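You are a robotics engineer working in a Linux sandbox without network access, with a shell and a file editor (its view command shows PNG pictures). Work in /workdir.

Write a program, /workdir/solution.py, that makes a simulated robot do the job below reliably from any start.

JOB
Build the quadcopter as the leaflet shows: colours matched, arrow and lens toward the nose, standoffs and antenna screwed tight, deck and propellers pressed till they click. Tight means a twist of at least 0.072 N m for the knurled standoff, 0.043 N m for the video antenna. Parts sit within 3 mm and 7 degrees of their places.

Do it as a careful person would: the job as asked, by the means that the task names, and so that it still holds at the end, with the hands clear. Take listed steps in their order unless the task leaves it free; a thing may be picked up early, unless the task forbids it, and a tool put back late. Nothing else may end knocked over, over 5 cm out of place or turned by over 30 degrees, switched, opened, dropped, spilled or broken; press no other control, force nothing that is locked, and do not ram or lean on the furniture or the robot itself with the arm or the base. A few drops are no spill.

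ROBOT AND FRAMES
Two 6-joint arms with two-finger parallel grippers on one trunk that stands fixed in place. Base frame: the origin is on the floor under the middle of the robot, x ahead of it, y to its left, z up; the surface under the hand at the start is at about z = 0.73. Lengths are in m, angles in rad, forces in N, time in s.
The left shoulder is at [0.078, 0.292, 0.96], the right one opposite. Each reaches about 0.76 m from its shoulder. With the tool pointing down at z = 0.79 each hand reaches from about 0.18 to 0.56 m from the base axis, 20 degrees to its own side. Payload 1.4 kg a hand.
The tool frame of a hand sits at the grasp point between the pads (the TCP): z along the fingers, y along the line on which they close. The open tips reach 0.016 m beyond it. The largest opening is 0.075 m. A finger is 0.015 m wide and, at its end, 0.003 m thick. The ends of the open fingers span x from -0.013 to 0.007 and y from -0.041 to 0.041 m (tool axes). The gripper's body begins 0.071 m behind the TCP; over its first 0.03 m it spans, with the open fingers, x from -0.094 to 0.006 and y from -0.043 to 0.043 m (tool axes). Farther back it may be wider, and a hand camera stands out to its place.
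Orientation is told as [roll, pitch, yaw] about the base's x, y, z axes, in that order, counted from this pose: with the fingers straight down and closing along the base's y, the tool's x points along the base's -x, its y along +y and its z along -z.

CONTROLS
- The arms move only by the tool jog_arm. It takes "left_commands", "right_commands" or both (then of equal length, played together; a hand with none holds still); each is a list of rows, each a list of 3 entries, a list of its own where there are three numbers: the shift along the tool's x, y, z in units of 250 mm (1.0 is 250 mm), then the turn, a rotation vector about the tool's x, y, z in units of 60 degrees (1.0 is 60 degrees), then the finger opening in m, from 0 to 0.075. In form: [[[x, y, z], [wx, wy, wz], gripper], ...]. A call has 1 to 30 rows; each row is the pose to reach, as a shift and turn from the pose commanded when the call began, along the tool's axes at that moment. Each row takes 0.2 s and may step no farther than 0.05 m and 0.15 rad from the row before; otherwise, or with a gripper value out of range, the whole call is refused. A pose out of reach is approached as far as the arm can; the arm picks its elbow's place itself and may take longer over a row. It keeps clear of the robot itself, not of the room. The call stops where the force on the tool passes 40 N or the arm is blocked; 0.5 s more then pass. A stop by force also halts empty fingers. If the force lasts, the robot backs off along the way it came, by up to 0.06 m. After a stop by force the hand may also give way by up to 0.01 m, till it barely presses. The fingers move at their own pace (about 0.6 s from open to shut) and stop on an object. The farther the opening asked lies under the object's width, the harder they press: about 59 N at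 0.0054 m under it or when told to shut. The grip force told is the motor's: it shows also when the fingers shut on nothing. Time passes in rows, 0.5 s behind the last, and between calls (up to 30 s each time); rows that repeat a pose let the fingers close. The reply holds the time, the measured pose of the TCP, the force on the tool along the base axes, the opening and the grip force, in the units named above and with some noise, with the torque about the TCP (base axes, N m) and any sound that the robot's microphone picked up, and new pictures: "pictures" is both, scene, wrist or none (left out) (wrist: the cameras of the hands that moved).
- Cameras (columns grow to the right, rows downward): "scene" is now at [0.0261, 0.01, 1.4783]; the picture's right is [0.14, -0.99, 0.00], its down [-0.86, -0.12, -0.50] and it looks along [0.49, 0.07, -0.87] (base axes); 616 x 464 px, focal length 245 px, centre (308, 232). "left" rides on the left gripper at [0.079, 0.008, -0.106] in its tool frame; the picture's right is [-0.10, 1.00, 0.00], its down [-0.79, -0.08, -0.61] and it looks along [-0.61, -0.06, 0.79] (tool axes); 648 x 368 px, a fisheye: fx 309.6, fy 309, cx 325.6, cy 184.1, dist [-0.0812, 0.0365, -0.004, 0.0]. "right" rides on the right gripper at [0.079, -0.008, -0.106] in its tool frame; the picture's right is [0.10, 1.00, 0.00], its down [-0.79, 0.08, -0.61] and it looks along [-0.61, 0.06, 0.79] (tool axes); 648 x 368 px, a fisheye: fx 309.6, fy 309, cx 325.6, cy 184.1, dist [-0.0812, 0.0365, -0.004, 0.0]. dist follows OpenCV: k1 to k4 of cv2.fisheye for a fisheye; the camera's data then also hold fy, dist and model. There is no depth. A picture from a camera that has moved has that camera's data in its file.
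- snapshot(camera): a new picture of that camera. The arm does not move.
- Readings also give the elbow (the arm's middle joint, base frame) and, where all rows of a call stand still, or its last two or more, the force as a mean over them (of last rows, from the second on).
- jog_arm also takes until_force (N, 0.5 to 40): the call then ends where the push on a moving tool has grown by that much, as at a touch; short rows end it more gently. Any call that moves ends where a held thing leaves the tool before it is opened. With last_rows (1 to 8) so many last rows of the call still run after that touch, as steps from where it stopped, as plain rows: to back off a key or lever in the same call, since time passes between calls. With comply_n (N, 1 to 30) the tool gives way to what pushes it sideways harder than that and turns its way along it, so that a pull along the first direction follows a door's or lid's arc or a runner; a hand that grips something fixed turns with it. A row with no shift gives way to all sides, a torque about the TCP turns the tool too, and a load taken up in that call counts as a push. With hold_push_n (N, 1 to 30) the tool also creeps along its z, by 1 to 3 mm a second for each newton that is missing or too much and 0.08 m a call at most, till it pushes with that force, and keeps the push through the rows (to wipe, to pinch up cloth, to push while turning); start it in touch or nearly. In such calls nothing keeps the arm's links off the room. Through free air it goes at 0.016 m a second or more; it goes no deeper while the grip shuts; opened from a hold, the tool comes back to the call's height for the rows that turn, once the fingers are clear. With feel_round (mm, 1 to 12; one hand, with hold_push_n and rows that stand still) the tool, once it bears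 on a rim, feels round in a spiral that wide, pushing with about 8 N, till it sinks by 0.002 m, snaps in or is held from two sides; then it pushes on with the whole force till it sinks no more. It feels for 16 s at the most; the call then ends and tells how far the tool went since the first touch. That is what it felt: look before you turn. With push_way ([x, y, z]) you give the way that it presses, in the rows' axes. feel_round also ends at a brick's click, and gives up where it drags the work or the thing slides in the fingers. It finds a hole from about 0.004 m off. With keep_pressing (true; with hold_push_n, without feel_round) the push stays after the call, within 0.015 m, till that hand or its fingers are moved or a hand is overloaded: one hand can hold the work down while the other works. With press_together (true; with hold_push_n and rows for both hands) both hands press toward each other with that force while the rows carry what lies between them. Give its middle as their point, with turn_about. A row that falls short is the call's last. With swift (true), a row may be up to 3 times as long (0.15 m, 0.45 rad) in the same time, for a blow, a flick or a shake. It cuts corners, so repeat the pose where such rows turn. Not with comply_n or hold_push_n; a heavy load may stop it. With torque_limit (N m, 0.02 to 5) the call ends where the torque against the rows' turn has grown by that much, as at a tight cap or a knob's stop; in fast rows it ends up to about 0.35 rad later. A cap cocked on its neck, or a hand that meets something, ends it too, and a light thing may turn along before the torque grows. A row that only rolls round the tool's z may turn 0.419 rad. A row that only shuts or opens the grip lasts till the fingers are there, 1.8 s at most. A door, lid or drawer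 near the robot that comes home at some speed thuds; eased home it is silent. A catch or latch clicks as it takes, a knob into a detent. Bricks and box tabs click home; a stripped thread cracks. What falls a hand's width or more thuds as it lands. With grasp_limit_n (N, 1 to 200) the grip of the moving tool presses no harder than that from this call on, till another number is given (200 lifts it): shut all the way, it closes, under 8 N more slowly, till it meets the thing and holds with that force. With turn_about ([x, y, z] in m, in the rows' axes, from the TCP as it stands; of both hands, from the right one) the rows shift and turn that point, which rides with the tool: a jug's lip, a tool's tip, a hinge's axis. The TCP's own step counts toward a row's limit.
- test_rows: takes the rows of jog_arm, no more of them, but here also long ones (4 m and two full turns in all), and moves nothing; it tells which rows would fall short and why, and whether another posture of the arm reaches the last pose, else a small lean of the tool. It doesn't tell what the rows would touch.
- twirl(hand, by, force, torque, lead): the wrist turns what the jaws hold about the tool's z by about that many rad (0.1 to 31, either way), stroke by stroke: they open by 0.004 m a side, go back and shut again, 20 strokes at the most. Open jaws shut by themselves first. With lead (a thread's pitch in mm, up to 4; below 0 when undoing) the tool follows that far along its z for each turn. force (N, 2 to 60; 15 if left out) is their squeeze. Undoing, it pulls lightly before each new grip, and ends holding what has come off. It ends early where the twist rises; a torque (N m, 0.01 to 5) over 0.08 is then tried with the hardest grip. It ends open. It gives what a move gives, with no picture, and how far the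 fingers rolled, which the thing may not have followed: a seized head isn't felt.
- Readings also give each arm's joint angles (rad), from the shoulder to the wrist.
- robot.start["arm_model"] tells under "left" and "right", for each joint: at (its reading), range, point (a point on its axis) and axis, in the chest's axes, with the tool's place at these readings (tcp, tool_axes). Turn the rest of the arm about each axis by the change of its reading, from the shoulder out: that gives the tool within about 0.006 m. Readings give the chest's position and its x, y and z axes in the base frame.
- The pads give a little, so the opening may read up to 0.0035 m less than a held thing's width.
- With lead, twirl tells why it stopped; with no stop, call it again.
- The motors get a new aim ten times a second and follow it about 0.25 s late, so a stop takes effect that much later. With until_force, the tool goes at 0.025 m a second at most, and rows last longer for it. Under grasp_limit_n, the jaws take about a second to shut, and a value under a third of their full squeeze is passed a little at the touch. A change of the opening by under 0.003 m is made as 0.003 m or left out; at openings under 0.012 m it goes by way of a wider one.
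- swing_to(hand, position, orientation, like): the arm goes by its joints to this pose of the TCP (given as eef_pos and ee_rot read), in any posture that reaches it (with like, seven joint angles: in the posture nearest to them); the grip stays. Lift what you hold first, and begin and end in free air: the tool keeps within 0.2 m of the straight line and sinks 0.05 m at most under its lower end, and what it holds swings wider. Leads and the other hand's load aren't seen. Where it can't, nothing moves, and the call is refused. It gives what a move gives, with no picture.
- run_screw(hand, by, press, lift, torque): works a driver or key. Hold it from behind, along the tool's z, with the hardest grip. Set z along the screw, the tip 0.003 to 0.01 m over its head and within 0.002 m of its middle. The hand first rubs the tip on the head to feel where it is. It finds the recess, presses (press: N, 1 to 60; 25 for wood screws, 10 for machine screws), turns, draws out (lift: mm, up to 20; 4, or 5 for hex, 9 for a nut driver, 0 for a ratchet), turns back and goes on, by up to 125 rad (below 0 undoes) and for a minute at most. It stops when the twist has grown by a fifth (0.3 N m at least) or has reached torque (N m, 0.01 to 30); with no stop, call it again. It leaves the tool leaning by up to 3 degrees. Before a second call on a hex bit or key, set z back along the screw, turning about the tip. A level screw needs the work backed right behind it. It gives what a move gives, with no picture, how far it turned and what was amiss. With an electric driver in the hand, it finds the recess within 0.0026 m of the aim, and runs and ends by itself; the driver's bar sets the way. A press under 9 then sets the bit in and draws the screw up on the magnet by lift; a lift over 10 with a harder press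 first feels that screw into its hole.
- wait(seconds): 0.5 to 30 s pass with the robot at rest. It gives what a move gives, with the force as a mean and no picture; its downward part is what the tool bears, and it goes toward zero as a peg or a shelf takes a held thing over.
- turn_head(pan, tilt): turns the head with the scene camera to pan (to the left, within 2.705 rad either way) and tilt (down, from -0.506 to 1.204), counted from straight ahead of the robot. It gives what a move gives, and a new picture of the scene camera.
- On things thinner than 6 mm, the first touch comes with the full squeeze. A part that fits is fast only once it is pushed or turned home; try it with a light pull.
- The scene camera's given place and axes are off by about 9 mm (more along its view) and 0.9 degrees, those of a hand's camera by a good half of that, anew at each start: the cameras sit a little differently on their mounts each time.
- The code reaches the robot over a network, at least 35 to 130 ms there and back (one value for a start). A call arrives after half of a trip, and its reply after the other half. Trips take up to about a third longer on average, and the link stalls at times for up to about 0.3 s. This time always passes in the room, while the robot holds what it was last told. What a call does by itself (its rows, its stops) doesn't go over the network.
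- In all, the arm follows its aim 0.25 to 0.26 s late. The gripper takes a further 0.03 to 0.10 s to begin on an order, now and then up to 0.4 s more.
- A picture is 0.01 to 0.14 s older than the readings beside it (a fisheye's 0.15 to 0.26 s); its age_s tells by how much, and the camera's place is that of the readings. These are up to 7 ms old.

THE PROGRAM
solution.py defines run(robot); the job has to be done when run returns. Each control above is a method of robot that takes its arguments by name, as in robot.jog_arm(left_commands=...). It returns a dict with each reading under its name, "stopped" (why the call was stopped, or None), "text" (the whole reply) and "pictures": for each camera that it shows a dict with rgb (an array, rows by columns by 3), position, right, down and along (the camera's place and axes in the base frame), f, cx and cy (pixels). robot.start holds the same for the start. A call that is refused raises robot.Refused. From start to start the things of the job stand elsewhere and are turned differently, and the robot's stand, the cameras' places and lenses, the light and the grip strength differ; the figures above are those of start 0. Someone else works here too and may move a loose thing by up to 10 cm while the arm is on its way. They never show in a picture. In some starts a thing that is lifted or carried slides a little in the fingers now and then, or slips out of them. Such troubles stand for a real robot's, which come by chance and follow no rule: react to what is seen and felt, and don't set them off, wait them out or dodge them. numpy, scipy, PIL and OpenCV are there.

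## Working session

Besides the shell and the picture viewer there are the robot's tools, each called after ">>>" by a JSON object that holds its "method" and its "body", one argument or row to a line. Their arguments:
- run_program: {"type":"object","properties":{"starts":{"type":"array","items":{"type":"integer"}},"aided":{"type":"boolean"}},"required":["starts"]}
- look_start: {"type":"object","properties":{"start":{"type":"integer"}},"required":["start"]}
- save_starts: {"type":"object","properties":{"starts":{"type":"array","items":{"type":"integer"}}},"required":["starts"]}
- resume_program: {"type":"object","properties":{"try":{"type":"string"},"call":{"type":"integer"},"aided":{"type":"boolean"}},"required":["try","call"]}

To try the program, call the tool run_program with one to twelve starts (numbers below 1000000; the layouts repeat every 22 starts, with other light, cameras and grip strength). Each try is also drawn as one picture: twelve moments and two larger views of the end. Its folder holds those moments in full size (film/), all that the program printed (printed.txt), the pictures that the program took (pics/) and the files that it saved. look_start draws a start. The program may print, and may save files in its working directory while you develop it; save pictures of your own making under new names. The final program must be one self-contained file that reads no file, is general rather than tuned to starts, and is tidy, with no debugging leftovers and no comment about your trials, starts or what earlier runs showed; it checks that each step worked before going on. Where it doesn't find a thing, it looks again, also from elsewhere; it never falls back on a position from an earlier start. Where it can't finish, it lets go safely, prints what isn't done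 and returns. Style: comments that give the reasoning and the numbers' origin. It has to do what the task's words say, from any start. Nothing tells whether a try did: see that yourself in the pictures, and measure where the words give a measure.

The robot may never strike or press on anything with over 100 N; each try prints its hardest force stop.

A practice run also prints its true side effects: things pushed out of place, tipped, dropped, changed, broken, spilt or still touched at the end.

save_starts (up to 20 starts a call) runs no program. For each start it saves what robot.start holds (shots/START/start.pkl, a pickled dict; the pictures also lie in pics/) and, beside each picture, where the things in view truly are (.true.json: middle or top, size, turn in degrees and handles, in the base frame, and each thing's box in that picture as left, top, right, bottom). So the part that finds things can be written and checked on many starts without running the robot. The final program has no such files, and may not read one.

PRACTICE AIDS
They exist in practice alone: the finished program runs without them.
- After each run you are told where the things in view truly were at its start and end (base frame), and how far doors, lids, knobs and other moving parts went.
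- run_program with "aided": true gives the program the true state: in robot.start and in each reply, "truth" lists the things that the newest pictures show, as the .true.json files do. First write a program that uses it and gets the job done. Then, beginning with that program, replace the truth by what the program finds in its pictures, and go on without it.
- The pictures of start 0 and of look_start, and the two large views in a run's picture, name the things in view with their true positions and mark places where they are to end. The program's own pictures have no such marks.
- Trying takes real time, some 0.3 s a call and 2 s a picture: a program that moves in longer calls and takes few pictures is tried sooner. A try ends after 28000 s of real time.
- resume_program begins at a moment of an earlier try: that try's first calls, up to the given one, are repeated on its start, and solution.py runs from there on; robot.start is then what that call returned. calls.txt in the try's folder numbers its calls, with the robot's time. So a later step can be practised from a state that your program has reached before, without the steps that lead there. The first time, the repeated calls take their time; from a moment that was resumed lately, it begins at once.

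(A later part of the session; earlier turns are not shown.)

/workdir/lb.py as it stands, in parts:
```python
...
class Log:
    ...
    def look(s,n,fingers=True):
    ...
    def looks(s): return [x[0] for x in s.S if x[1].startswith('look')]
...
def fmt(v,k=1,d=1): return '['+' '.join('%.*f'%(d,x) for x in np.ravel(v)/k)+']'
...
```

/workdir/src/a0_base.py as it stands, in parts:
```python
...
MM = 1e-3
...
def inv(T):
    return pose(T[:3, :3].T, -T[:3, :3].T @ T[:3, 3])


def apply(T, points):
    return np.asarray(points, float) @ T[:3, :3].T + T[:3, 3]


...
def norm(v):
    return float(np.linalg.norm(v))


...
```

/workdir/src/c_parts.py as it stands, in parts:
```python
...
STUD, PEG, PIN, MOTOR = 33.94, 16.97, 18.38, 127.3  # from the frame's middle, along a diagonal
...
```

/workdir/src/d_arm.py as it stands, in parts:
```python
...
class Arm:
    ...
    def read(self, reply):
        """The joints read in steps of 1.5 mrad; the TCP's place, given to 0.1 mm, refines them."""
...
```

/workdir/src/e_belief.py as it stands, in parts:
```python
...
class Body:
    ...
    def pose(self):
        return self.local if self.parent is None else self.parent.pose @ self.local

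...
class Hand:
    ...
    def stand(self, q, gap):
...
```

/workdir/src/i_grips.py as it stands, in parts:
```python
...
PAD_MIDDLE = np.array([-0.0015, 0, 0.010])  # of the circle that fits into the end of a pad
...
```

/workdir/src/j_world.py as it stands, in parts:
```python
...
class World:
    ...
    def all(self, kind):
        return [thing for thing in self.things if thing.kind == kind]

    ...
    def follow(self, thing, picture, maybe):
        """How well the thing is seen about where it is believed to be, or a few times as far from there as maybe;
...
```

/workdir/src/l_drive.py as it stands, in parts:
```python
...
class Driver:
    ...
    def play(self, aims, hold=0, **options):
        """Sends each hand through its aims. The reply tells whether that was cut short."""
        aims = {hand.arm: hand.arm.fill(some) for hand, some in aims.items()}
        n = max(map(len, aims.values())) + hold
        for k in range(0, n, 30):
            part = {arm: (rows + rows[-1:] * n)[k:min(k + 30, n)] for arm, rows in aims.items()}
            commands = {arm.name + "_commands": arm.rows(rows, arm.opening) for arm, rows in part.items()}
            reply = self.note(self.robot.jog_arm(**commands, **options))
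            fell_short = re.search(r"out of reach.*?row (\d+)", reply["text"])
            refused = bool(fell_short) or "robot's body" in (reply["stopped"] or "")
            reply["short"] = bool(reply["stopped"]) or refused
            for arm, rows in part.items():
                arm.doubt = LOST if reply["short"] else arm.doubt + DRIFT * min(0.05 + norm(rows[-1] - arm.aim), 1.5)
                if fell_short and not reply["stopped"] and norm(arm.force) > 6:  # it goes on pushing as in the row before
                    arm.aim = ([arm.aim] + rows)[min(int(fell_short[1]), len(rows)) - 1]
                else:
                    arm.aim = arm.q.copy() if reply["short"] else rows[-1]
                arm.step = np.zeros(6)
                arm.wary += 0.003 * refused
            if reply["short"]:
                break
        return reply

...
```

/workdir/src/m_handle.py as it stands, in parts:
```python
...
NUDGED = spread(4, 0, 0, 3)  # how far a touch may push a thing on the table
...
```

```bash
cd /workdir && cat lb.py | head -40; for r in 023_125 024_125; do ./lq $r 329 400 120 | grep -vE "fit (frame)" | head -70; done; grep -n "SPARE *=" src/*.py; grep -n "arm" src/i_grips.py
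```

```text
# helpers for looking at logged runs
exec(open('boot.py').read())
exec(open('devtail.py').read().split('class Recorder')[0])
class Log:
    def __init__(s,run):
        s.run=run=glob.glob('runs/%s*'%run.replace('_','_start'))[0][5:];s.C={(c[5] if len(c)>5 else i):c for i,c in enumerate(calls(run,False))};s.S=[]
        f=open(f'runs/{run}/states.pkl','rb')
        while True:
            try: s.S.append(pickle.load(f))
            except (EOFError,pickle.UnpicklingError): break
        s.W=World([Arm(n,s.C[min(s.C)][2]) for n in('left','right')])
    def at(s,n):
        c=[x for x in s.S if x[0]<=n][-1];set_state(s.W,c[2]);return s.W
    def look(s,n,fingers=True):
        "state at look n and its picture"
        c=[x for x in s.S if x[0]<=n and x[1].startswith('look')][-1];W=s.W;set_state(W,c[2]);h=W.hands[c[1]=='look right']
        k=min(i for i in s.C if i>c[0] and s.C[i][0]=='snapshot')
        for i in range(c[0]+1,k):
            for x in W.hands: x.arm.read(s.C[i][2]);x.stand(x.arm.q,x.arm.gap)
        d=dict(s.C[k][2]['pictures'][h.name]);d['rgb']=cv2.imdecode(d['rgb'],1);p=Picture(h,d);p.beside=W.other(h).pieces();p.develop()
        if fingers: W.observe_fingers(p)
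        return W,h,p
    def looks(s): return [x[0] for x in s.S if x[1].startswith('look')]
def full(p,W=None,things=(),sc=2,text=''):
    im=cv2.resize((255*(p.rgb[:,:,::-1]/255.)**.7).astype(np.uint8),None,fx=sc,fy=sc,interpolation=cv2.INTER_CUBIC)
    for t in things:
        e=Outline(p,t.pieces(),p.hand.pieces()+[x for o in W.known(t) for x in o.pieces()])
        for q in (e.uv+.5)*sc-.5: cv2.circle(im,(int(round(q[0]*16)),int(round(q[1]*16))),14,(0,255,0),-1,cv2.LINE_AA,4)
    im=np.ascontiguousarray(im[::-1,::-1]);cv2.putText(im,text,(3,14),0,.5,(0,255,255),1);return im
def ortho(p,T,half,z=0,size=400,grid=5,axes=(0,1),centre=(0,0)):
    u,v=np.meshgrid(np.linspace(-half,half,size)+centre[0],np.linspace(half,-half,size)+centre[1]);P=np.full((size,size,3),z,float);P[...,axes[0]]=u;P[...,axes[1]]=v
    im=sample(p.rgb,p.project(apply(T,P*MM)),cv2.INTER_CUBIC)[...,::-1];im=(255*(im/max(1.,np.percentile(im,99))).clip(0,1)**.8).astype(np.uint8)
    for a in np.arange(-200,200,grid):
        for b in np.arange(-200,200,grid):
            x,y=(a-centre[0]+half)/(2*half)*(size-1),(half-b+centre[1])/(2*half)*(size-1)
            if 0<=x<size and 0<=y<size: cv2.circle(im,(int(round(x)),int(round(y))),1 if a or b else 3,(0,0,255) if a%10==0 and b%10==0 else (255,255,0),-1)
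    return im
def fmt(v,k=1,d=1): return '['+' '.join('%.*f'%(d,x) for x in np.ravel(v)/k)+']'
def fstep(d): return fmt(d[:3],MM)+fmt(d[3:],DEG)
def crop(p,at,size=300,half=75,text='',W=None,things=()):
339 fit red arm q0.71 n146 [-1.1 -0.9 0.3][-0.9 -0.0 -3.2]
339 fit red arm q0.79 n117 [0.5 0.2 -0.0][0.0 0.0 0.2]
339 swing red arm 5.1 1
339 fit red arm q0.74 n162 [0.6 0.9 -0.1][-0.6 0.0 -2.1]
339 fit red arm q0.70 n142 [-0.3 0.2 -0.0][-0.0 -0.0 -0.1]
339 swing red arm 3.8 2
339 fit blue arm q0.76 n146 [-0.6 -0.3 -0.2][0.4 0.0 -1.9]
339 fit blue arm q0.78 n174 [0.3 -0.6 -0.1][0.1 0.1 -0.0]
339 fit blue arm q0.78 n104 [0.7 0.4 0.0][-0.0 0.1 -0.1]
339 swing blue arm 3.3 2
339 fit blue arm q0.77 n145 [1.6 0.2 0.3][1.0 0.1 -3.3]
339 fit blue arm q0.77 n140 [0.0 -0.0 0.0][0.0 0.0 0.1]
339 fit blue arm q0.79 n133 [0.4 -0.0 0.2][0.0 0.1 0.2]
339 swing blue arm 5.3 3
339 STEP square_arms cpu 4
345 fit red arm q0.70 n147 [-1.0 -1.0 0.2][-0.6 -0.0 -2.5]
345 fit red arm q0.79 n118 [0.3 0.3 0.0][-0.1 0.0 -0.1]
345 swing red arm 4.5 2
348 fit red arm q0.60 n236 [-0.1 -0.1 -0.2][0.0 0.0 0.0]
350 descended 1 [0.4 -0.1 -0.5] F [-0.3 0.6 1.2]
354 fit red arm q0.71 n143 [0.6 -0.4 -0.1][-0.7 -0.1 -2.3]
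354 fit red arm q0.76 n150 [0.2 -0.8 -0.1][0.1 0.0 0.1]
354 swing red arm 3.8 2
357 fit red arm q0.62 n238 [0.4 -0.2 0.1][0.1 0.1 0.0]
359 descended 1 [0.1 0.4 0.3] F [0.3 0.2 1.2]
363 fit blue arm q0.74 n146 [-0.9 0.1 -0.3][0.4 0.0 -1.9]
363 fit blue arm q0.77 n178 [0.1 -0.1 -0.0][0.0 -0.0 -0.0]
363 swing blue arm 3.3 2
366 fit blue arm q0.74 n233 [0.9 -0.6 0.4][0.1 0.1 0.1]
368 descended 1 [0.2 0.5 -0.2] F [0.5 1.6 0.2]
372 fit blue arm q0.77 n144 [1.3 0.6 0.3][0.9 0.0 -3.0]
372 fit blue arm q0.78 n139 [-0.0 -0.6 -0.0][0.2 0.0 0.4]
372 fit blue arm q0.78 n140 [0.1 0.5 0.0][-0.1 0.0 -0.2]
372 swing blue arm 5.0 3
377 fit blue arm q0.72 n215 [-0.5 0.2 -0.3][-0.0 -0.0 -0.0]
380 descended 1 [-0.5 -0.3 -0.1] F [-0.5 -0.6 1.3]
393 fit red arm q0.70 n149 [-0.5 -0.4 0.1][-0.4 -0.0 -1.4]
393 fit red arm q0.78 n129 [0.2 0.3 -0.0][0.0 -0.0 0.2]
393 fit red arm q0.78 n108 [-0.2 -0.7 -0.1][0.1 -0.0 -0.1]
393 swing red arm 2.2 2
393 fit red arm q0.71 n145 [0.0 -0.1 -0.0][-0.0 -0.0 -0.2]
393 fit red arm q0.76 n140 [0.1 0.4 0.1][-0.1 0.0 -0.1]
393 swing red arm 0.6 2
393 fit blue arm q0.75 n147 [-0.7 -0.0 -0.2][0.2 0.0 -1.1]
393 fit blue arm q0.77 n173 [0.2 -0.3 -0.0][0.1 0.1 0.1]
393 swing blue arm 1.7 2
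393 fit blue arm q0.79 n143 [0.8 0.2 0.1][0.5 0.0 -1.5]
393 fit blue arm q0.79 n138 [0.5 0.1 0.2][0.0 0.1 0.2]
393 fit blue arm q0.77 n142 [0.1 -0.1 0.0][0.0 0.0 0.1]
393 swing blue arm 2.2 3
339 fit red arm q0.71 n146 [-0.9 -0.7 0.3][-0.9 -0.0 -3.1]
339 fit red arm q0.78 n112 [0.6 0.0 0.0][0.0 0.0 0.2]
339 swing red arm 4.9 1
339 fit red arm q0.74 n160 [0.6 0.8 -0.2][-0.6 -0.0 -2.1]
339 fit red arm q0.71 n143 [-0.2 0.1 -0.1][-0.0 -0.0 -0.0]
339 swing red arm 3.7 2
339 fit blue arm q0.75 n145 [-0.6 -0.5 -0.2][0.4 0.0 -1.9]
339 fit blue arm q0.77 n172 [0.3 -0.7 -0.1][0.1 0.1 0.1]
339 swing blue arm 3.2 2
339 fit blue arm q0.76 n145 [1.8 -0.0 0.2][1.0 0.1 -3.3]
339 fit blue arm q0.77 n139 [0.1 -0.2 0.0][0.1 0.0 0.1]
339 fit blue arm q0.78 n133 [0.4 0.0 0.2][0.0 0.1 0.1]
339 swing blue arm 5.3 3
339 STEP square_arms cpu 3
345 fit red arm q0.71 n148 [-0.9 -1.0 0.2][-0.7 0.0 -2.6]
345 fit red arm q0.80 n117 [0.3 0.1 0.0][-0.0 0.0 -0.0]
345 swing red arm 4.5 2
348 fit red arm q0.60 n235 [-0.5 -0.0 -0.4][-0.0 0.0 0.2]
350 descended 1 [0.1 0.6 -1.1] F [-0.4 0.3 0.7]
354 fit red arm q0.71 n143 [0.6 -0.4 -0.1][-0.6 -0.0 -2.1]
354 fit red arm q0.77 n147 [0.2 -0.5 -0.0][0.1 0.1 0.0]
354 swing red arm 3.5 2
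357 fit red arm q0.64 n238 [0.1 -0.2 -0.1][0.0 0.1 0.0]
359 descended 1 [-1.0 -0.7 -0.6] F [0.2 0.0 0.4]
363 fit blue arm q0.74 n142 [-0.9 -0.1 -0.3][0.3 -0.0 -1.7]
363 fit blue arm q0.76 n178 [0.2 -0.5 -0.0][0.1 0.0 -0.0]
363 swing blue arm 3.0 2
366 fit blue arm q0.73 n233 [1.0 -0.7 0.5][0.1 0.1 -0.0]
368 descended 1 [-0.3 -0.4 0.7] F [-1.0 -0.7 0.9]
372 fit blue arm q0.80 n142 [1.3 0.3 0.3][1.0 -0.0 -3.2]
372 fit blue arm q0.79 n136 [0.2 -0.4 0.0][0.2 0.1 0.4]
372 fit blue arm q0.78 n140 [0.1 0.2 -0.0][-0.0 0.0 0.0]
372 swing blue arm 4.9 3
377 fit blue arm q0.71 n217 [-0.1 0.2 -0.1][-0.1 -0.0 0.0]
379 descended 1 [-1.0 -0.1 0.2] F [0.3 0.8 0.6]
392 fit red arm q0.71 n147 [-0.7 -0.6 0.1][-0.5 -0.0 -1.8]
392 fit red arm q0.81 n121 [0.8 0.4 0.0][-0.0 0.1 0.1]
392 swing red arm 2.9 2
392 fit red arm q0.76 n148 [0.3 0.1 0.1][-0.0 0.0 -0.0]
392 fit red arm q0.69 n145 [0.3 0.1 0.1][-0.0 0.0 0.0]
392 swing red arm -0.0 2
392 fit blue arm q0.74 n147 [-0.7 -0.1 -0.2][0.3 0.0 -1.6]
392 fit blue arm q0.79 n173 [0.5 -0.4 -0.0][0.1 0.0 0.0]
392 swing blue arm 2.8 2
392 fit blue arm q0.78 n135 [0.8 -0.3 -0.0][0.2 0.1 -0.6]
392 fit blue arm q0.79 n139 [0.4 -0.3 0.1][0.1 0.1 0.4]
392 fit blue arm q0.76 n141 [0.3 0.1 0.1][-0.0 0.1 -0.1]
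392 swing blue arm 0.6 3
392 STEP screw cpu 13
396 frame at [379.2 8.0 730.0] 177.9
399 pushed 4 F [-1.3 0.7 3.3] M [0.02 -0.10 0.08] miss [1.8 -2.6 -1.5][-0.5 -0.2 0.1] gap 10.9 turned 18.2
src/i_grips.py:45:SPARE = 0.0035  # between an open finger and the thing
42:    PINCHES[_colour + " arm"] = across_y(15.9, 42, 71, BED, BED + 5.2) + all_round(27.4, 24, 37, MOTOR)
77:            lever_arm = np.sqrt((((on - middle[:, None]) * inside) ** 2).sum(axis=(1, 2)) / area)
78:            known[size] = pose(leans[i], spots[j] - leans[i] @ PAD_MIDDLE), middle, 25 / area + 0.003 / lever_arm
```

```bash
cd /workdir && cat > e2.py <<'EOF'
exec(open('lb.py').read())
for r in ('023_125','024_125'):
    L=Log(r)
    for n,c in L.C.items():
        if c[0]=='jog_arm' and isinstance(c[2],dict) and n<395 and n>340:
            nm=[k[:-9] for k in c[1] if k.endswith('commands')][0]
            if c[1][nm+'_commands'][-1][2]==0:
                m=max(x for x in L.looks() if x<n);W,h,p=L.look(m)
                arms=W.all('red arm')+W.all('blue arm');t=min(arms,key=lambda t:norm(apply(t.pose,(MOTOR*MM,0,0))[:2]-h.pose[:2,3]))
                W.follow(t,p,NUDGED);seat=t.place[0].pose@t.place[1]
                out=[]
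                for k in range(n-3,n+2):
                    if L.C[k][0]=='snapshot':continue
                    h.arm.read(L.C[k][2]);h.stand(h.arm.q,h.arm.gap);out.append(fmt(apply(inv(seat)@h.pose,PAD_MIDDLE),MM)+' g%.1f'%(h.gap/MM))
                print(r,n,arms.index(t),'motor',fmt(apply(inv(seat)@t.pose,(MOTOR*MM,0,0)),MM),'axis',fmt((inv(seat)@h.pose)[:3,1],1,2),*out)
EOF
./py e2.py; sed -n 1,102p src/i_grips.py
```

```text
023_125 352 0 motor [127.2 4.4 0.0] axis [-0.00 -1.00 0.00] [127.8 3.6 49.7] g43.1 [127.4 4.1 29.9] g43.1 [128.1 0.8 29.9] g43.1 [127.8 0.9 29.9] g26.9 [128.6 0.0 30.6] g33.9
023_125 361 1 motor [127.2 3.8 0.0] axis [-0.00 -1.00 -0.00] [127.0 4.1 48.8] g43.1 [126.9 3.5 30.6] g43.1 [126.6 0.0 29.9] g43.1 [126.4 -0.3 29.9] g27.2 [126.5 -0.3 29.9] g34.2
023_125 370 2 motor [127.3 3.4 -0.0] axis [0.00 -1.00 -0.00] [127.9 3.3 49.0] g43.1 [127.5 2.8 30.1] g43.1 [125.4 -0.6 31.6] g43.1 [124.5 -0.7 31.5] g26.9 [124.2 -1.3 31.4] g34.7
023_125 382 3 motor [127.1 5.0 0.0] axis [-0.00 -1.00 -0.00] [127.5 4.7 48.4] g43.1 [126.9 4.4 30.2] g43.1 [128.3 -0.6 30.3] g43.1 [127.8 0.8 30.8] g27.2 [127.9 0.3 30.6] g34.2
024_125 352 0 motor [127.2 4.3 0.0] axis [-0.00 -1.00 -0.01] [128.2 4.5 49.9] g43.1 [127.6 4.7 29.2] g43.1 [127.2 1.8 29.9] g43.1 [127.6 1.9 29.5] g26.9 [127.5 1.5 29.4] g33.9
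024_125 361 1 motor [127.2 3.6 0.0] axis [-0.01 -1.00 -0.00] [129.3 3.3 48.5] g43.1 [128.4 3.4 29.7] g43.1 [127.7 -0.7 28.9] g43.1 [128.1 -0.9 29.2] g26.9 [128.6 -0.7 29.9] g33.9
024_125 370 2 motor [127.3 3.2 -0.0] axis [-0.01 -1.00 -0.01] [127.8 3.9 47.1] g43.1 [127.3 3.7 31.0] g43.1 [126.7 1.2 30.6] g43.1 [126.8 0.6 30.6] g26.9 [126.8 0.5 30.4] g33.9
024_125 381 3 motor [127.2 4.9 0.0] axis [-0.00 -1.00 0.01] [127.6 4.7 48.8] g43.1 [126.5 4.1 30.5] g43.1 [127.5 -1.2 30.3] g43.1 [127.5 0.0 32.0] g26.9 [127.7 -2.3 32.2] g33.9


# ---------------------------------------------------------------------------
# The ways to hold each thing, and the ways it can lie.
# ---------------------------------------------------------------------------

def across_y(width, x0, x1, z0, z1):
    """Two faces for the pads: the pose of a rectangle midway between them, its size, and their distance (mm)."""
    return [(pose(None, np.array([(x0 + x1) / 2, 0, (z0 + z1) / 2]) * MM), (x1 - x0, z1 - z0), width)]


def spun(pinches, turn, x=0):
    return [(pose(rot_z(turn), (x * MM, 0, 0)) @ T, size, width) for T, size, width in pinches]


def across_x(*numbers):
    return spun(across_y(*numbers), np.pi / 2)


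def all_round(width, z0, z1, x=0):
    return [pinch for k in range(8) for pinch in spun(across_y(width, -1.5, 1.5, z0, z1), k * np.pi / 8, x)]


def square(width, z0, z1):
    return across_y(width, -width / 2, width / 2, z0, z1) + across_x(width, -width / 2, width / 2, z0, z1)


PINCHES = {
    "frame": across_x(64, -34, 34, BED - 3, BED) + across_x(29, 47, 73, BED, BED + 9) + across_x(33, -65, -43, BED, BED + 8),
    "clamp plate": square(58, 0, 3) + [pinch for a in DIAGONALS for pinch in spun(across_y(28.6, 11.5, 14.5, 3, 25.5), a - np.pi / 4)]
    + [pinch for a in DIAGONALS[:2] for pinch in spun(across_y(39.4, -1.5, 1.5, 3, 25.5), a)],
    "standoff": all_round(12, 0, 30) + [(pose(rot_x(np.pi / 2), (0, 0, 18 * MM)), (7, 7), 36)],
    "power board": square(36, 0, 8.8),
    "flight controller": square(36, 0, 11.5),
    "receiver": across_y(16, -13, 13, 0, 19) + across_x(26, -8, 8, 0, 19),
    "nose camera": across_x(22, -11, 11, 0, 22.4),
    "antenna": all_round(15, 55.8, 70.8),
    "deck": across_x(37.6, -34, 34, 3, 12.6) + across_y(68, -18, 18, 3, 12.6),
    "battery": across_x(30, -28, 28, 1.6, 25.7) + across_y(60, -13, 13, 1.6, 25.7),
}
for _colour in ("red", "blue"):
    PINCHES[_colour + " arm"] = across_y(15.9, 42, 71, BED, BED + 5.2) + all_round(27.4, 24, 37, MOTOR)
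    PINCHES[_colour + " propeller"] = all_round(13.1, 0, 12)
PAD_MIDDLE = np.array([-0.0015, 0, 0.010])  # of the circle that fits into the end of a pad
SPARE = 0.0035  # between an open finger and the thing
# What is screwed is held from straight above, with the fingertips at this height (mm): on a standoff, over the plate's pins.
SCREWED = {"standoff": 24.3, "antenna": 58}
PRESSED = ("deck", "red propeller", "blue propeller")


@lru_cache(None)
def centre_of_mass(shape):
    return np.average(shape.middles, axis=0, weights=[ConvexHull(points).volume for points, _ in shape.solids])


@lru_cache(None)
def grips(kind):
    """The tool's poses in the thing's axes, the widths, and the costs. A grip is the better the more
    of the pads it uses, against turning too, and the nearer it is to the middle of the weight."""
    x, z = (v.ravel() for v in np.meshgrid(np.arange(-25, 6, 1.0), np.arange(-8.5, 16, 1.0)))
    pad = np.c_[x, 0 * x, z][x > -7.4 - 0.736 * (16 - z)] * MM - PAD_MIDDLE
    leans = np.array([rot_y(k * 7.5 * DEG) @ DOWN @ flip for k in range(48) for flip in (np.eye(3), rot_z(np.pi))])
    weight, found, known = centre_of_mass(SHAPES[kind]), [], {}
    for T, size, width in PINCHES[kind]:
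        if size not in known:
            half = np.array(size) / 2
            u = np.linspace(-1, 1, 2 * int(min(half[0] / 4, 3)) + 3) * (half[0] - 2) if half[0] > 4 else (-4.6, -3.3, 0, 3.3, 4.6)
            v = np.linspace(-half[1] + min(6.3, half[1] * 4), half[1] + 4.8, 5 + int(half[1] / 2))
            spots = np.array([(a, 0, b) for a in u for b in v]) * MM
            on = (pad @ leans.transpose(0, 2, 1))[:, None] + spots[:, None]
            inside = (np.abs(on[..., ::2]) < half * MM).all(axis=-1)
            area = inside.sum(axis=-1)
            # On a narrow face the pad needn't reach beyond the middle.
            i, j = np.nonzero((area >= 12) & ((half[0] > 4) | (np.outer(leans[:, 0, 2], spots[:, 0]) < -0.3 * np.abs(spots[:, 0]) + 1e-9)))
            on, inside, area = on[i, j], inside[i, j, :, None], area[i, j]
            middle = (on * inside).sum(axis=1) / area[:, None]
            lever_arm = np.sqrt((((on - middle[:, None]) * inside) ** 2).sum(axis=(1, 2)) / area)
            known[size] = pose(leans[i], spots[j] - leans[i] @ PAD_MIDDLE), middle, 25 / area + 0.003 / lever_arm
        poses, middle, cost = known[size]
        off = np.linalg.norm(apply(T, middle) - weight, axis=1)
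        found.append((T @ poses, np.full(len(cost), width * MM), cost + off / 0.04 + (size[0] < 8 and width > 20) * 3))
    if kind in SCREWED:
        poses = pose(rot_z(np.arange(24) * 15 * DEG) @ DOWN, (0, 0, (SCREWED[kind] + 16) * MM))
        found.append((poses, np.full(24, PINCHES[kind][0][2] * MM), np.full(24, 2.0)))
    return [np.concatenate(column) for column in zip(*found)]


@lru_cache(None)
def rests(kind):
    """The turns in which the thing lies stably, the most upright first: on those faces of its hull that its weight is over."""
    shape = SHAPES[kind]
    hull, weight = ConvexHull(shape.corners), centre_of_mass(shape)
    normals, offsets = hull.equations[:, :3], hull.equations[:, 3]
    feet = weight - normals * (normals @ weight + offsets)[:, None]
    stable = (feet @ normals.T + offsets).max(axis=1) < 1e-6
    areas = np.linalg.norm(np.cross(*np.diff(shape.corners[hull.simplices], axis=1).transpose(1, 0, 2)), axis=1)
    areas = (normals @ normals.T > 0.9995) @ areas
    downs = []
    for i in np.argsort(-areas):
        if stable[i] and areas[i] > areas.max() / 8 and all((spins(kind) @ normals[i] @ down).max() < np.cos(20 * DEG) for down in downs):
            downs.append(normals[i])
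    return [swing(down, -UP) if down[2] < 0.999 else rot_x(np.pi) for down in sorted(downs, key=lambda down: down[2])]
```

```bash
cd /workdir && sed -n 1,175p src/j_world.py
```

```text
# ---------------------------------------------------------------------------
# What is known of the hands and the things.
# ---------------------------------------------------------------------------

STILL = np.zeros((6, 6))


def evidence(S, information, pull):
    """The log likelihood of a measurement of errors with the covariance S."""
    A = np.eye(6) + S @ information
    return (pull @ np.linalg.solve(A, S @ pull) - np.linalg.slogdet(A)[1]) / 2


def spins(kind):
    """The turns about its z that leave a thing the same."""
    return rot_z(np.linspace(0, 2 * np.pi, SYMMETRY.get(kind, 1), endpoint=False))


class World:
    def __init__(self, arms):
        self.belief = Belief()
        self.hands = [Hand(self.belief, arm) for arm in arms]
        self.things = [Thing(self.belief, kind) for kind, count in KINDS.items() for _ in range(count)]
        self.frame, self.leaflet = self.all("frame")[0], Thing(self.belief, "leaflet")
        self.table = self.site = None

    def all(self, kind):
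        return [thing for thing in self.things if thing.kind == kind]

    def known(self, *but):
        return [thing for thing in self.things + [self.leaflet] if thing.found and thing not in but]

    def loose(self):
        """The parts that still lie about."""
        return [thing for thing in self.known(self.frame) if thing.kind not in FIXED and not thing.built]

    def other(self, hand):
        return self.hands[hand is self.hands[0]]

    def ground(self, *but):
        half = SHAPES["table"].high[:2] + (0.1, 0.15)
        ground = Ground([piece for thing in self.known(*but) for piece in thing.pieces()], self.table[:2] - half, self.table[:2] + half)
        ground.wall_in(self.table)
        return ground

    def fit(self, body, picture, pieces, others, slack, maybe=STILL, least=GOOD):
        """Fits the pieces, which move with the body, and takes the result in if it is good.
        maybe: how far the body would have gone if something has moved it."""
        T = body.pose
        H = body.motion(T[:3, 3]) - picture.hand.camera.motion(T[:3, 3])
        S = H @ self.belief.P @ H.T
        fit = Fit(picture, pieces, others, T, S + slack + maybe)
        if fit.quality > least:
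            # Shapes and lenses aren't exact, however many edge points there are. The outline's size
            # is only true to half a pixel, which for a small thing leaves its distance and its tilt open.
            sight, off = fit.edges.points.mean(axis=0) - picture.eye, 0.5 / norm(fit.edges.uv.std(axis=0))
            floor = spread(0.1, 0.1, *[max(0.25, 0.7 * off / DEG)] * 2)
            floor[:3, :3] += np.outer(sight, sight) * max(0.004, off) ** 2
            middle = lever(T[:3, 3] - fit.edges.points.mean(axis=0))
            floor = middle @ floor @ middle.T
            less = np.linalg.inv(np.eye(6) + fit.information @ floor)
            measured = less @ fit.information, less @ fit.pull
            fit.shifted = evidence(S + maybe, *measured) > evidence(S, *measured) + 1.5
            if fit.shifted:
                body.loosen(maybe)
            self.belief.update(H, *measured)
        return fit

    def observe_fingers(self, picture):
        picture.recall()
        hand = picture.hand
        others = [piece for thing in self.known() if norm(thing.middle - hand.pose[:3, 3]) < 0.12 for piece in thing.pieces()]
        return self.fit(hand, picture, hand.pieces()[:2], hand.pieces()[2:] + others, spread(0.5, 0.5, 0.1, 0.1))

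    def find_fingers(self, hand, pictures):
        """A camera may sit 20 mm off along its view, and a fit that starts 10 mm off holds on to one finger only."""
        before, tries = self.belief.save(), []
        for along in np.arange(-21, 22, 7) * MM:
            self.belief.restore(before)
            hand.camera.local = hand.camera.local @ pose(None, (0, 0, along))
            tries.append((sum(self.observe_fingers(picture).quality for picture in pictures) - abs(along), self.belief.save()))
        self.belief.restore(max(tries, key=lambda entry: entry[0])[1])

    def observe(self, thing, picture, maybe=STILL, least=GOOD):
        """The frame is fitted along with what is built on it, save the arms and propellers, which have play."""
        picture.recall()
        along = [other for other in self.load(thing) if not other.kind.startswith(("red", "blue"))]
        near = [other for other in self.known(thing, *along)
                if norm(other.middle - thing.middle) < other.shape.radius + thing.shape.radius + 0.06]
        others = [piece for body in near + [picture.hand] for piece in body.pieces()] + picture.beside
        pieces = [piece for body in [thing] + along for piece in body.pieces()]
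        return self.fit(thing, picture, pieces, others, spread(0.5, 0.5, 0.3, 0.3), maybe, least)

    def follow(self, thing, picture, maybe):
        """How well the thing is seen about where it is believed to be, or a few times as far from there as maybe;
        0 if it isn't. Close to the expected place a poorer fit will do."""
        before = self.belief.save()
        quality = self.observe(thing, picture, maybe, FAIR).quality
        if quality < GOOD + 0.05:
            near = self.belief.save()
            self.belief.restore(before)
            farther = self.observe(thing, picture, 12 * maybe).quality
            if farther > max(quality + 0.04, GOOD):
                return farther
            self.belief.restore(near)
        return quality * (quality > FAIR)

    def views(self, thing, pictures):
        """The pictures that show most of the thing from near enough, the best first."""
        points = apply(thing.pose, thing.shape.points[thing.shape.rank < 40 / len(thing.shape.rank)])
        worth = []
        for picture in pictures:
            picture.recall()
            uv = picture.project(points[None])
            share = (picture.lens.shows(uv) * sample(picture.free(), uv, cv2.INTER_NEAREST)).mean()
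            distance = norm(picture.eye - thing.middle)
            worth.append(share / distance ** 2 if share > 0.45 and distance < 0.55 + thing.shape.radius else 0)
        return [pictures[i] for i in np.argsort(worth)[::-1] if worth[i]]

    def appraise(self, thing, T, covariance, pictures):
        """Tries the thing at T, and tells how well the best of these pictures bear that out."""
        thing.put(thing.parent, T, covariance)
        views = self.views(thing, pictures)[:3] if len(pictures) > 1 else pictures
        qualities = sorted(self.observe(thing, picture).quality for picture in views)[-2:]
        return np.mean(qualities) if qualities else 0.0

    def choose(self, thing, poses, covariance, pictures, sure=1.0, least=GOOD):
        """Puts the thing at the one of these poses that the pictures show best, if any is good."""
        before, best, quality = self.belief.save(), None, least
        for T in poses:
            self.belief.restore(before)
            appraised = self.appraise(thing, T, covariance, pictures)
            if appraised > quality:
                best, quality = self.belief.save(), appraised
            if quality > sure:
                break
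        self.belief.restore(best or before)
        return quality if best else 0.0

    def load(self, thing):
        """What is built on the thing."""
        return [other for other in self.known() if other.built] if thing is self.frame else []

    def whole(self, thing):
        """The thing's shape with all that is built on it."""
        parts = [(other.shape, inv(thing.pose) @ other.pose) for other in self.load(thing)]
        solids = [turned(solid, T[:3, :3], T[:3, 3] / MM) for shape, T in parts for solid in shape.solids]
        return Shape(thing.shape.solids + solids, 8) if solids else thing.shape

    def search(self, thing, chart, turns, least, count=8):
        """Looks all over the chart for the thing, lying in one of the given ways. The best places are kept as hints."""
        pictures, known, shape = [view[0] for view in chart.views], self.known(thing, *self.load(thing)), self.whole(thing)
        places = sorted((place for R in turns for place in chart.places(thing.kind, shape, R, known, count)), key=lambda place: -place[0])
        poses = [T for score, T in places[:count] if score > places[0][0] - 0.2]
        thing.attach(None)
        several, before, ranked = len(pictures) > 1, self.belief.save(), []
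        covariance = spread(3, 3, 3, max(4, 0.2 / thing.shape.radius)) if several else spread(20, 0.5, 0.7, 6)
        if thing.kind in FIXED:
            covariance = spread(5, 0.7, 0.1, 3)
        for T in poses:
            ranked.append((self.appraise(thing, self.onto_others(thing, T, known), covariance, pictures) - self.doubt(thing), thing.pose))
            self.belief.restore(before)
            if ranked[-1][0] > SURE + 0.04:
                break
        ranked.sort(key=lambda entry: -entry[0])
        best, quality, merit = None, 0.0, 0.0
        for appraised, T in ranked[:3 if least < SURE and several else 1]:
            for variants in (self.turns_of, self.leans_of)[:1 + (several and thing.kind not in FIXED)]:
                if appraised > 0.3 and quality <= SURE and (variants == self.turns_of or appraised < SURE):
                    self.belief.restore(before)
                    appraised = self.choose(thing, [T] + variants(thing, T), covariance, pictures, 1.0, 0.3)
                    T = thing.pose
            if appraised > max(least, merit + self.doubt(thing)) and quality <= SURE:
```

```bash
cd /workdir && ./lq 025_131 130 170 130 | grep -v "^.* fit standoff"; ./lq 025_131 1057 1090 130;  ./lq 025_131 1218 1256 130 | grep -v " at \["
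```

```text
131 fit frame q0.76 n518 [-0.2 1.1 -0.4][-0.2 -0.1 -0.0]
131 frame at [408.0 110.5 730.0] -129.9
131 fit blue arm q0.83 n203 [-0.6 0.1 -0.2][-0.0 0.3 0.0]
131 sits True [-0.6 -0.2 2.6][-0.0 0.5 -0.3]
131 fit blue arm q0.83 n202 [-0.3 -0.0 0.0][0.0 0.4 0.1]
131 STEP blue arm cpu 35
131 plan blue arm [634 205 748] left lean 36 cost 8.5 to 0 [408 110 730] pad [124.0 -3.3 30.3] w 27
136 fit blue arm q0.82 n401 [-2.0 0.2 0.1][-0.1 0.1 -0.2]
139 descended 1 [1.2 -0.8 13.7] F [-2.2 0.4 0.9]
139 TROUBLE a finger met something at the blue arm
139 STEP blue arm cpu 36
140 plan blue arm [635 205 748] left lean 52 cost 11.6 to 0 [408 111 730] pad [127.3 0.0 33.6] w 27
145 fit blue arm q0.83 n287 [-1.6 1.0 0.4][0.2 0.1 -0.0]
149 descended 2 [5.2 -0.1 11.0] F [1.5 -0.5 0.6]
149 TROUBLE a finger met something at the blue arm
149 STEP blue arm cpu 37
150 plan blue arm [635 205 748] left lean 43 cost 13.5 to 0 [408 111 730] pad [127.3 0.0 35.2] w 27
154 fit blue arm q0.81 n168 SHIFT [1.6 -3.1 -0.8][0.1 0.1 0.1]
158 descended 2 [1.8 0.9 0.5] F [-5.7 0.9 0.4]
159 gripped, gap 26.7 of 27.4
163 fit blue arm q0.77 n471 SHIFT [1.4 -3.5 -1.7][1.5 3.6 -2.8]
163 fit frame q0.00 n0 [0.0 0.0 0.0][0.0 0.0 0.0]
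163 fit frame q0.00 n0 [0.0 0.0 0.0][0.0 0.0 0.0]
163 TROUBLE the frame isn't where it was
163 STEP blue arm cpu 39
167 fit blue arm q0.78 n478 [-0.2 0.2 0.5][-0.2 -0.5 0.3]
170 descended 1 [-2.0 -0.3 1.7] F [-1.2 1.1 0.0]
1057 SOUND snap
1057 leant 19 F [0.4 -0.2 17.9] moved [-1.7 -1.0 -3.2]
1058 leant 4 F [0.1 -2.2 4.7] moved [3.0 2.0 4.2]
1061 STEP battery cpu 133
1061 plan battery [418 -403 744] right lean 45 cost 5.6 to 1 [409 108 787] pad [8.2 0.0 23.7] w 60
1065 fit battery q0.87 n218 [-1.2 -0.5 0.7][0.1 -0.0 0.0]
1068 descended 2 [0.5 0.5 -0.1] F [-1.2 0.0 0.4]
1069 gripped, gap 59.2 of 60.0
1074 fit battery q0.71 n219 [-0.4 0.3 0.5][-1.7 -0.0 -0.5]
1074 fit deck q0.43 n437 SHIFT [0.2 3.1 -0.4][-0.1 -0.3 -0.2]
1074 fit deck q0.43 n438 [0.0 0.0 0.0][0.0 0.0 0.0]
1074 off seat [1.0 -4.5 24.7][-0.6 1.8 1.7]
1077 at [0.4 1.8 10.2] F [-0.1 -1.0 0.9]
1081 at [0.6 2.9 10.0] F [-0.2 -0.7 1.2]
1083 fit battery q0.54 n218 [0.0 0.0 0.0][0.0 0.0 0.0]
1083 fit battery q0.54 n220 [-0.3 0.1 0.7][0.1 -0.2 0.2]
1083 fit battery q0.41 n240 [0.0 0.0 0.0][0.0 0.0 0.0]
1083 fit battery q0.39 n124 [0.0 0.0 0.0][0.0 0.0 0.0]
1083 fit battery q0.39 n248 [0.0 0.0 0.0][0.0 0.0 0.0]
1083 fit battery q0.44 n121 [0.0 0.0 0.0][0.0 0.0 0.0]
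1083 fit battery q0.26 n242 [0.0 0.0 0.0][0.0 0.0 0.0]
1083 fit battery q0.41 n92 [0.0 0.0 0.0][0.0 0.0 0.0]
1083 fit deck q0.35 n311 [0.0 0.0 0.0][0.0 0.0 0.0]
1083 fit deck q0.35 n311 [0.0 0.0 0.0][0.0 0.0 0.0]
1083 fit frame q0.41 n1321 [0.0 0.0 0.0][0.0 0.0 0.0]
1083 fit frame q0.41 n1320 [0.0 0.0 0.0][0.0 0.0 0.0]
1083 TROUBLE the frame isn't where it was
1083 STEP battery cpu 139
1087 fit battery q0.82 n216 [-0.1 0.1 0.3][-0.2 0.1 -0.0]
1089 descended 1 [-1.6 0.2 1.9] F [-1.9 -1.8 0.8]
1218 SOUND snap
1218 leant 19 F [-0.9 3.3 21.4] moved [-1.2 1.8 -2.1]
1219 leant 4 F [-1.7 2.0 9.3] moved [3.0 -3.2 2.9]
1222 STEP blue propeller cpu 179
1222 plan blue propeller [551 471 739] left lean 15 cost 4.1 to 2 [536 119 766] pad [0.0 0.0 10.8] w 13
1224 fit blue propeller q0.88 n198 [-1.0 -0.5 0.2][0.1 0.1 0.0]
1227 descended 2 [-0.7 -0.6 0.9] F [0.6 0.0 0.1]
1228 gripped, gap 12.7 of 13.1
1231 fit blue propeller q0.75 n212 SHIFT [-4.3 -0.7 0.9][1.8 -4.2 -2.0]
1231 fit blue arm q0.75 n224 [-1.5 -0.3 -0.3][0.2 -0.2 0.4]
1231 off seat [4.4 -2.4 29.0][-3.3 -3.3 1.8]
1239 fit blue propeller q0.76 n196 [-0.5 -0.3 1.1][0.3 -1.0 -0.4]
1239 fit blue arm q0.69 n202 [-1.8 0.3 -0.5][0.0 -0.2 0.0]
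1239 off seat [-4.2 3.0 11.1][-0.5 -0.3 0.4]
1251 fit blue propeller q0.73 n194 [-0.3 -0.2 0.5][0.3 -1.0 0.1]
1251 fit blue arm q0.69 n200 SHIFT [-5.5 -0.3 0.3][0.1 -0.2 0.1]
1251 off seat [-4.0 3.2 7.5][-0.3 -0.3 0.1]
1251 TROUBLE a pose is out of reach
1251 STEP blue propeller cpu 181
1256 fit blue propeller q0.75 n214 [-0.0 0.0 -0.0][0.0 -0.1 -0.1]
```

```bash
cd /workdir && ./lq 025_131 1228 1251 130; ./lq 025_131 1277 1412 110 | grep -vE "fit blue prop"
```

```text
1228 gripped, gap 12.7 of 13.1
1231 fit blue propeller q0.75 n212 SHIFT [-4.3 -0.7 0.9][1.8 -4.2 -2.0]
1231 fit blue arm q0.75 n224 [-1.5 -0.3 -0.3][0.2 -0.2 0.4]
1231 off seat [4.4 -2.4 29.0][-3.3 -3.3 1.8]
1234 at [1.5 0.4 9.3] F [3.3 -0.4 1.3]
1237 at [-1.5 1.3 9.2] F [-0.5 -0.7 2.8]
1239 fit blue propeller q0.76 n196 [-0.5 -0.3 1.1][0.3 -1.0 -0.4]
1239 fit blue arm q0.69 n202 [-1.8 0.3 -0.5][0.0 -0.2 0.0]
1239 off seat [-4.2 3.0 11.1][-0.5 -0.3 0.4]
1242 at [2.2 -0.9 7.4] F [1.6 0.1 4.6]
1246 at [-4.8 1.9 7.4] F [-4.6 1.8 0.6]
1249 at [1.0 0.5 8.8] F [-3.2 1.4 -0.2]
1251 fit blue propeller q0.73 n194 [-0.3 -0.2 0.5][0.3 -1.0 0.1]
1251 fit blue arm q0.69 n200 SHIFT [-5.5 -0.3 0.3][0.1 -0.2 0.1]
1251 off seat [-4.0 3.2 7.5][-0.3 -0.3 0.1]
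1251 TROUBLE a pose is out of reach
1251 STEP blue propeller cpu 181
1277 SOUND snap
1277 leant 19 F [-0.6 0.5 19.4] moved [0.6 -0.3 -1.5]
1278 leant 4 F [-0.6 1.6 4.3] moved [-1.0 -0.1 0.8]
1281 STEP blue propeller cpu 184
1281 plan blue propeller [450 560 739] left lean 23 cost 4.8 to 1 [541 116 767] pad [0.0 0.0 10.8] w 13
1287 descended 1 [-3.4 0.3 -1.7] F [0.2 0.3 0.6]
1288 gripped, gap 13.3 of 13.1
1292 fit blue arm q0.85 n126 SHIFT [4.2 2.0 -1.6][-0.0 -0.1 -0.5]
1292 off seat [4.5 -4.7 30.7][-1.2 0.0 -0.5]
1294 at [-0.4 1.7 10.7] F [1.0 -0.6 6.0]
1297 at [2.1 -0.3 10.5] F [-1.4 0.3 3.4]
1299 fit blue arm q0.86 n204 [-0.9 0.1 -0.6][0.1 -0.0 0.0]
1299 off seat [0.7 1.7 12.3][-0.8 0.4 0.3]
1302 at [0.8 -0.8 9.9] F [-1.8 1.3 3.9]
1305 at [0.0 0.4 10.0] F [0.9 -0.5 4.6]
1308 at [-2.7 1.1 5.7] F [0.0 0.0 1.7]
1309 at [-2.8 -0.2 4.1] F [-0.9 -0.4 4.4]
1310 at [-2.3 0.3 4.4] F [-3.0 1.4 4.4]
1310 lowered False
1312 fit blue arm q0.87 n183 [0.1 0.5 0.1][0.1 -0.2 0.0]
1312 off seat [-3.2 0.5 11.1][-0.9 0.4 0.2]
1314 at [-0.2 -1.1 9.5] F [-2.1 0.6 3.6]
1318 at [-2.2 -0.8 6.0] F [-0.1 1.2 0.6]
1319 at [-2.2 -0.6 4.8] F [1.1 -0.4 4.9]
1319 lowered False
1322 at [-2.0 -0.6 5.1] F [-0.7 1.3 2.5]
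1323 at [-2.1 -0.3 4.4] F [-0.3 -0.1 4.5]
1324 leant 9 F [-0.4 -0.8 9.9] moved [-1.4 -0.4 -2.3]
1325 at [-2.3 -2.0 5.0] F [3.4 -0.4 1.8]
1325 lowered False
1327 fit blue arm q0.84 n195 [0.3 -1.0 -0.1][0.1 -0.1 0.0]
1327 off seat [-3.9 0.7 15.0][-0.5 0.3 -0.0]
1329 at [2.3 -0.5 9.4] F [-3.1 2.0 3.4]
1332 at [2.0 0.2 9.7] F [0.1 -0.1 5.3]
1335 at [1.1 0.4 9.7] F [-1.5 0.9 3.0]
1337 fit blue arm q0.85 n184 [-0.3 -0.1 -0.1][0.1 -0.1 0.0]
1337 off seat [-2.5 2.2 11.3][-0.0 0.4 0.2]
1339 at [-0.2 1.1 9.5] F [-0.5 0.5 3.7]
1342 at [-1.9 -0.4 5.3] F [-2.2 1.0 2.0]
1343 at [-2.0 -0.6 4.9] F [-2.1 1.0 4.7]
1343 lowered False
1347 at [1.6 -0.0 9.1] F [0.8 -0.3 5.2]
1349 fit blue arm q0.86 n164 SHIFT [-0.7 1.1 0.4][-0.0 -0.1 -0.1]
1349 off seat [-1.1 -0.4 10.4][-0.1 0.2 0.1]
1351 at [-1.5 -0.4 8.5] F [-2.1 1.6 2.8]
1351 TROUBLE the blue propeller doesn't go on
1351 STEP blue propeller cpu 188
1357 descended 1 [-0.7 0.4 2.2] F [-1.5 1.6 1.2]
1362 plan blue propeller [310 -99 739] left lean 15 cost 4.6 to 1 [537 120 767] pad [0.0 0.0 12.3] w 13
1366 descended 1 [0.3 0.4 0.1] F [-0.4 0.2 0.4]
1367 gripped, gap 13.0 of 13.1
1371 fit blue arm q0.78 n312 [-1.4 -1.4 -0.5][0.0 -0.1 0.2]
1371 off seat [-3.9 1.9 23.4][1.7 0.2 1.4]
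1374 at [-1.3 -1.3 8.8] F [0.8 -0.8 3.7]
1378 at [4.0 0.1 8.8] F [-0.7 0.2 3.9]
1380 fit blue arm q0.78 n320 SHIFT [-1.4 0.8 -0.3][-0.0 -0.0 0.0]
1380 off seat [6.1 0.4 15.9][-0.8 -0.8 0.5]
1383 at [-1.8 0.8 7.8] F [-3.6 2.6 2.7]
1387 at [-1.3 0.4 7.8] F [0.0 -0.2 4.7]
1390 at [-0.4 -0.5 7.7] F [-2.3 1.1 4.6]
1392 fit blue arm q0.79 n312 SHIFT [1.3 -1.7 -0.4][0.2 0.0 0.6]
1392 off seat [-0.5 1.2 12.2][0.3 0.6 0.6]
1395 at [-2.4 -0.7 8.0] F [-3.2 0.9 3.8]
1399 at [2.2 -1.9 8.0] F [1.6 -1.7 4.3]
1403 at [0.9 -0.4 7.8] F [2.2 -0.1 4.1]
1405 fit blue arm q0.78 n315 [-0.2 1.1 0.1][-0.1 -0.1 -0.1]
1405 off seat [-2.9 -1.3 12.6][0.0 0.8 -0.2]
1407 at [-0.6 1.0 2.4] F [-0.5 -0.1 2.2]
1408 at [-1.1 -0.3 2.1] F [-0.1 0.0 2.8]
1408 lowered True
1409 leant 11 F [-1.2 0.8 13.5] moved [-0.7 1.5 -2.5]
1410 SOUND snap
1410 leant 19 F [-2.0 -0.4 20.0] moved [-1.5 0.2 -1.9]
1411 leant 4 F [-1.2 0.2 7.2] moved [1.4 -1.3 1.7]
```

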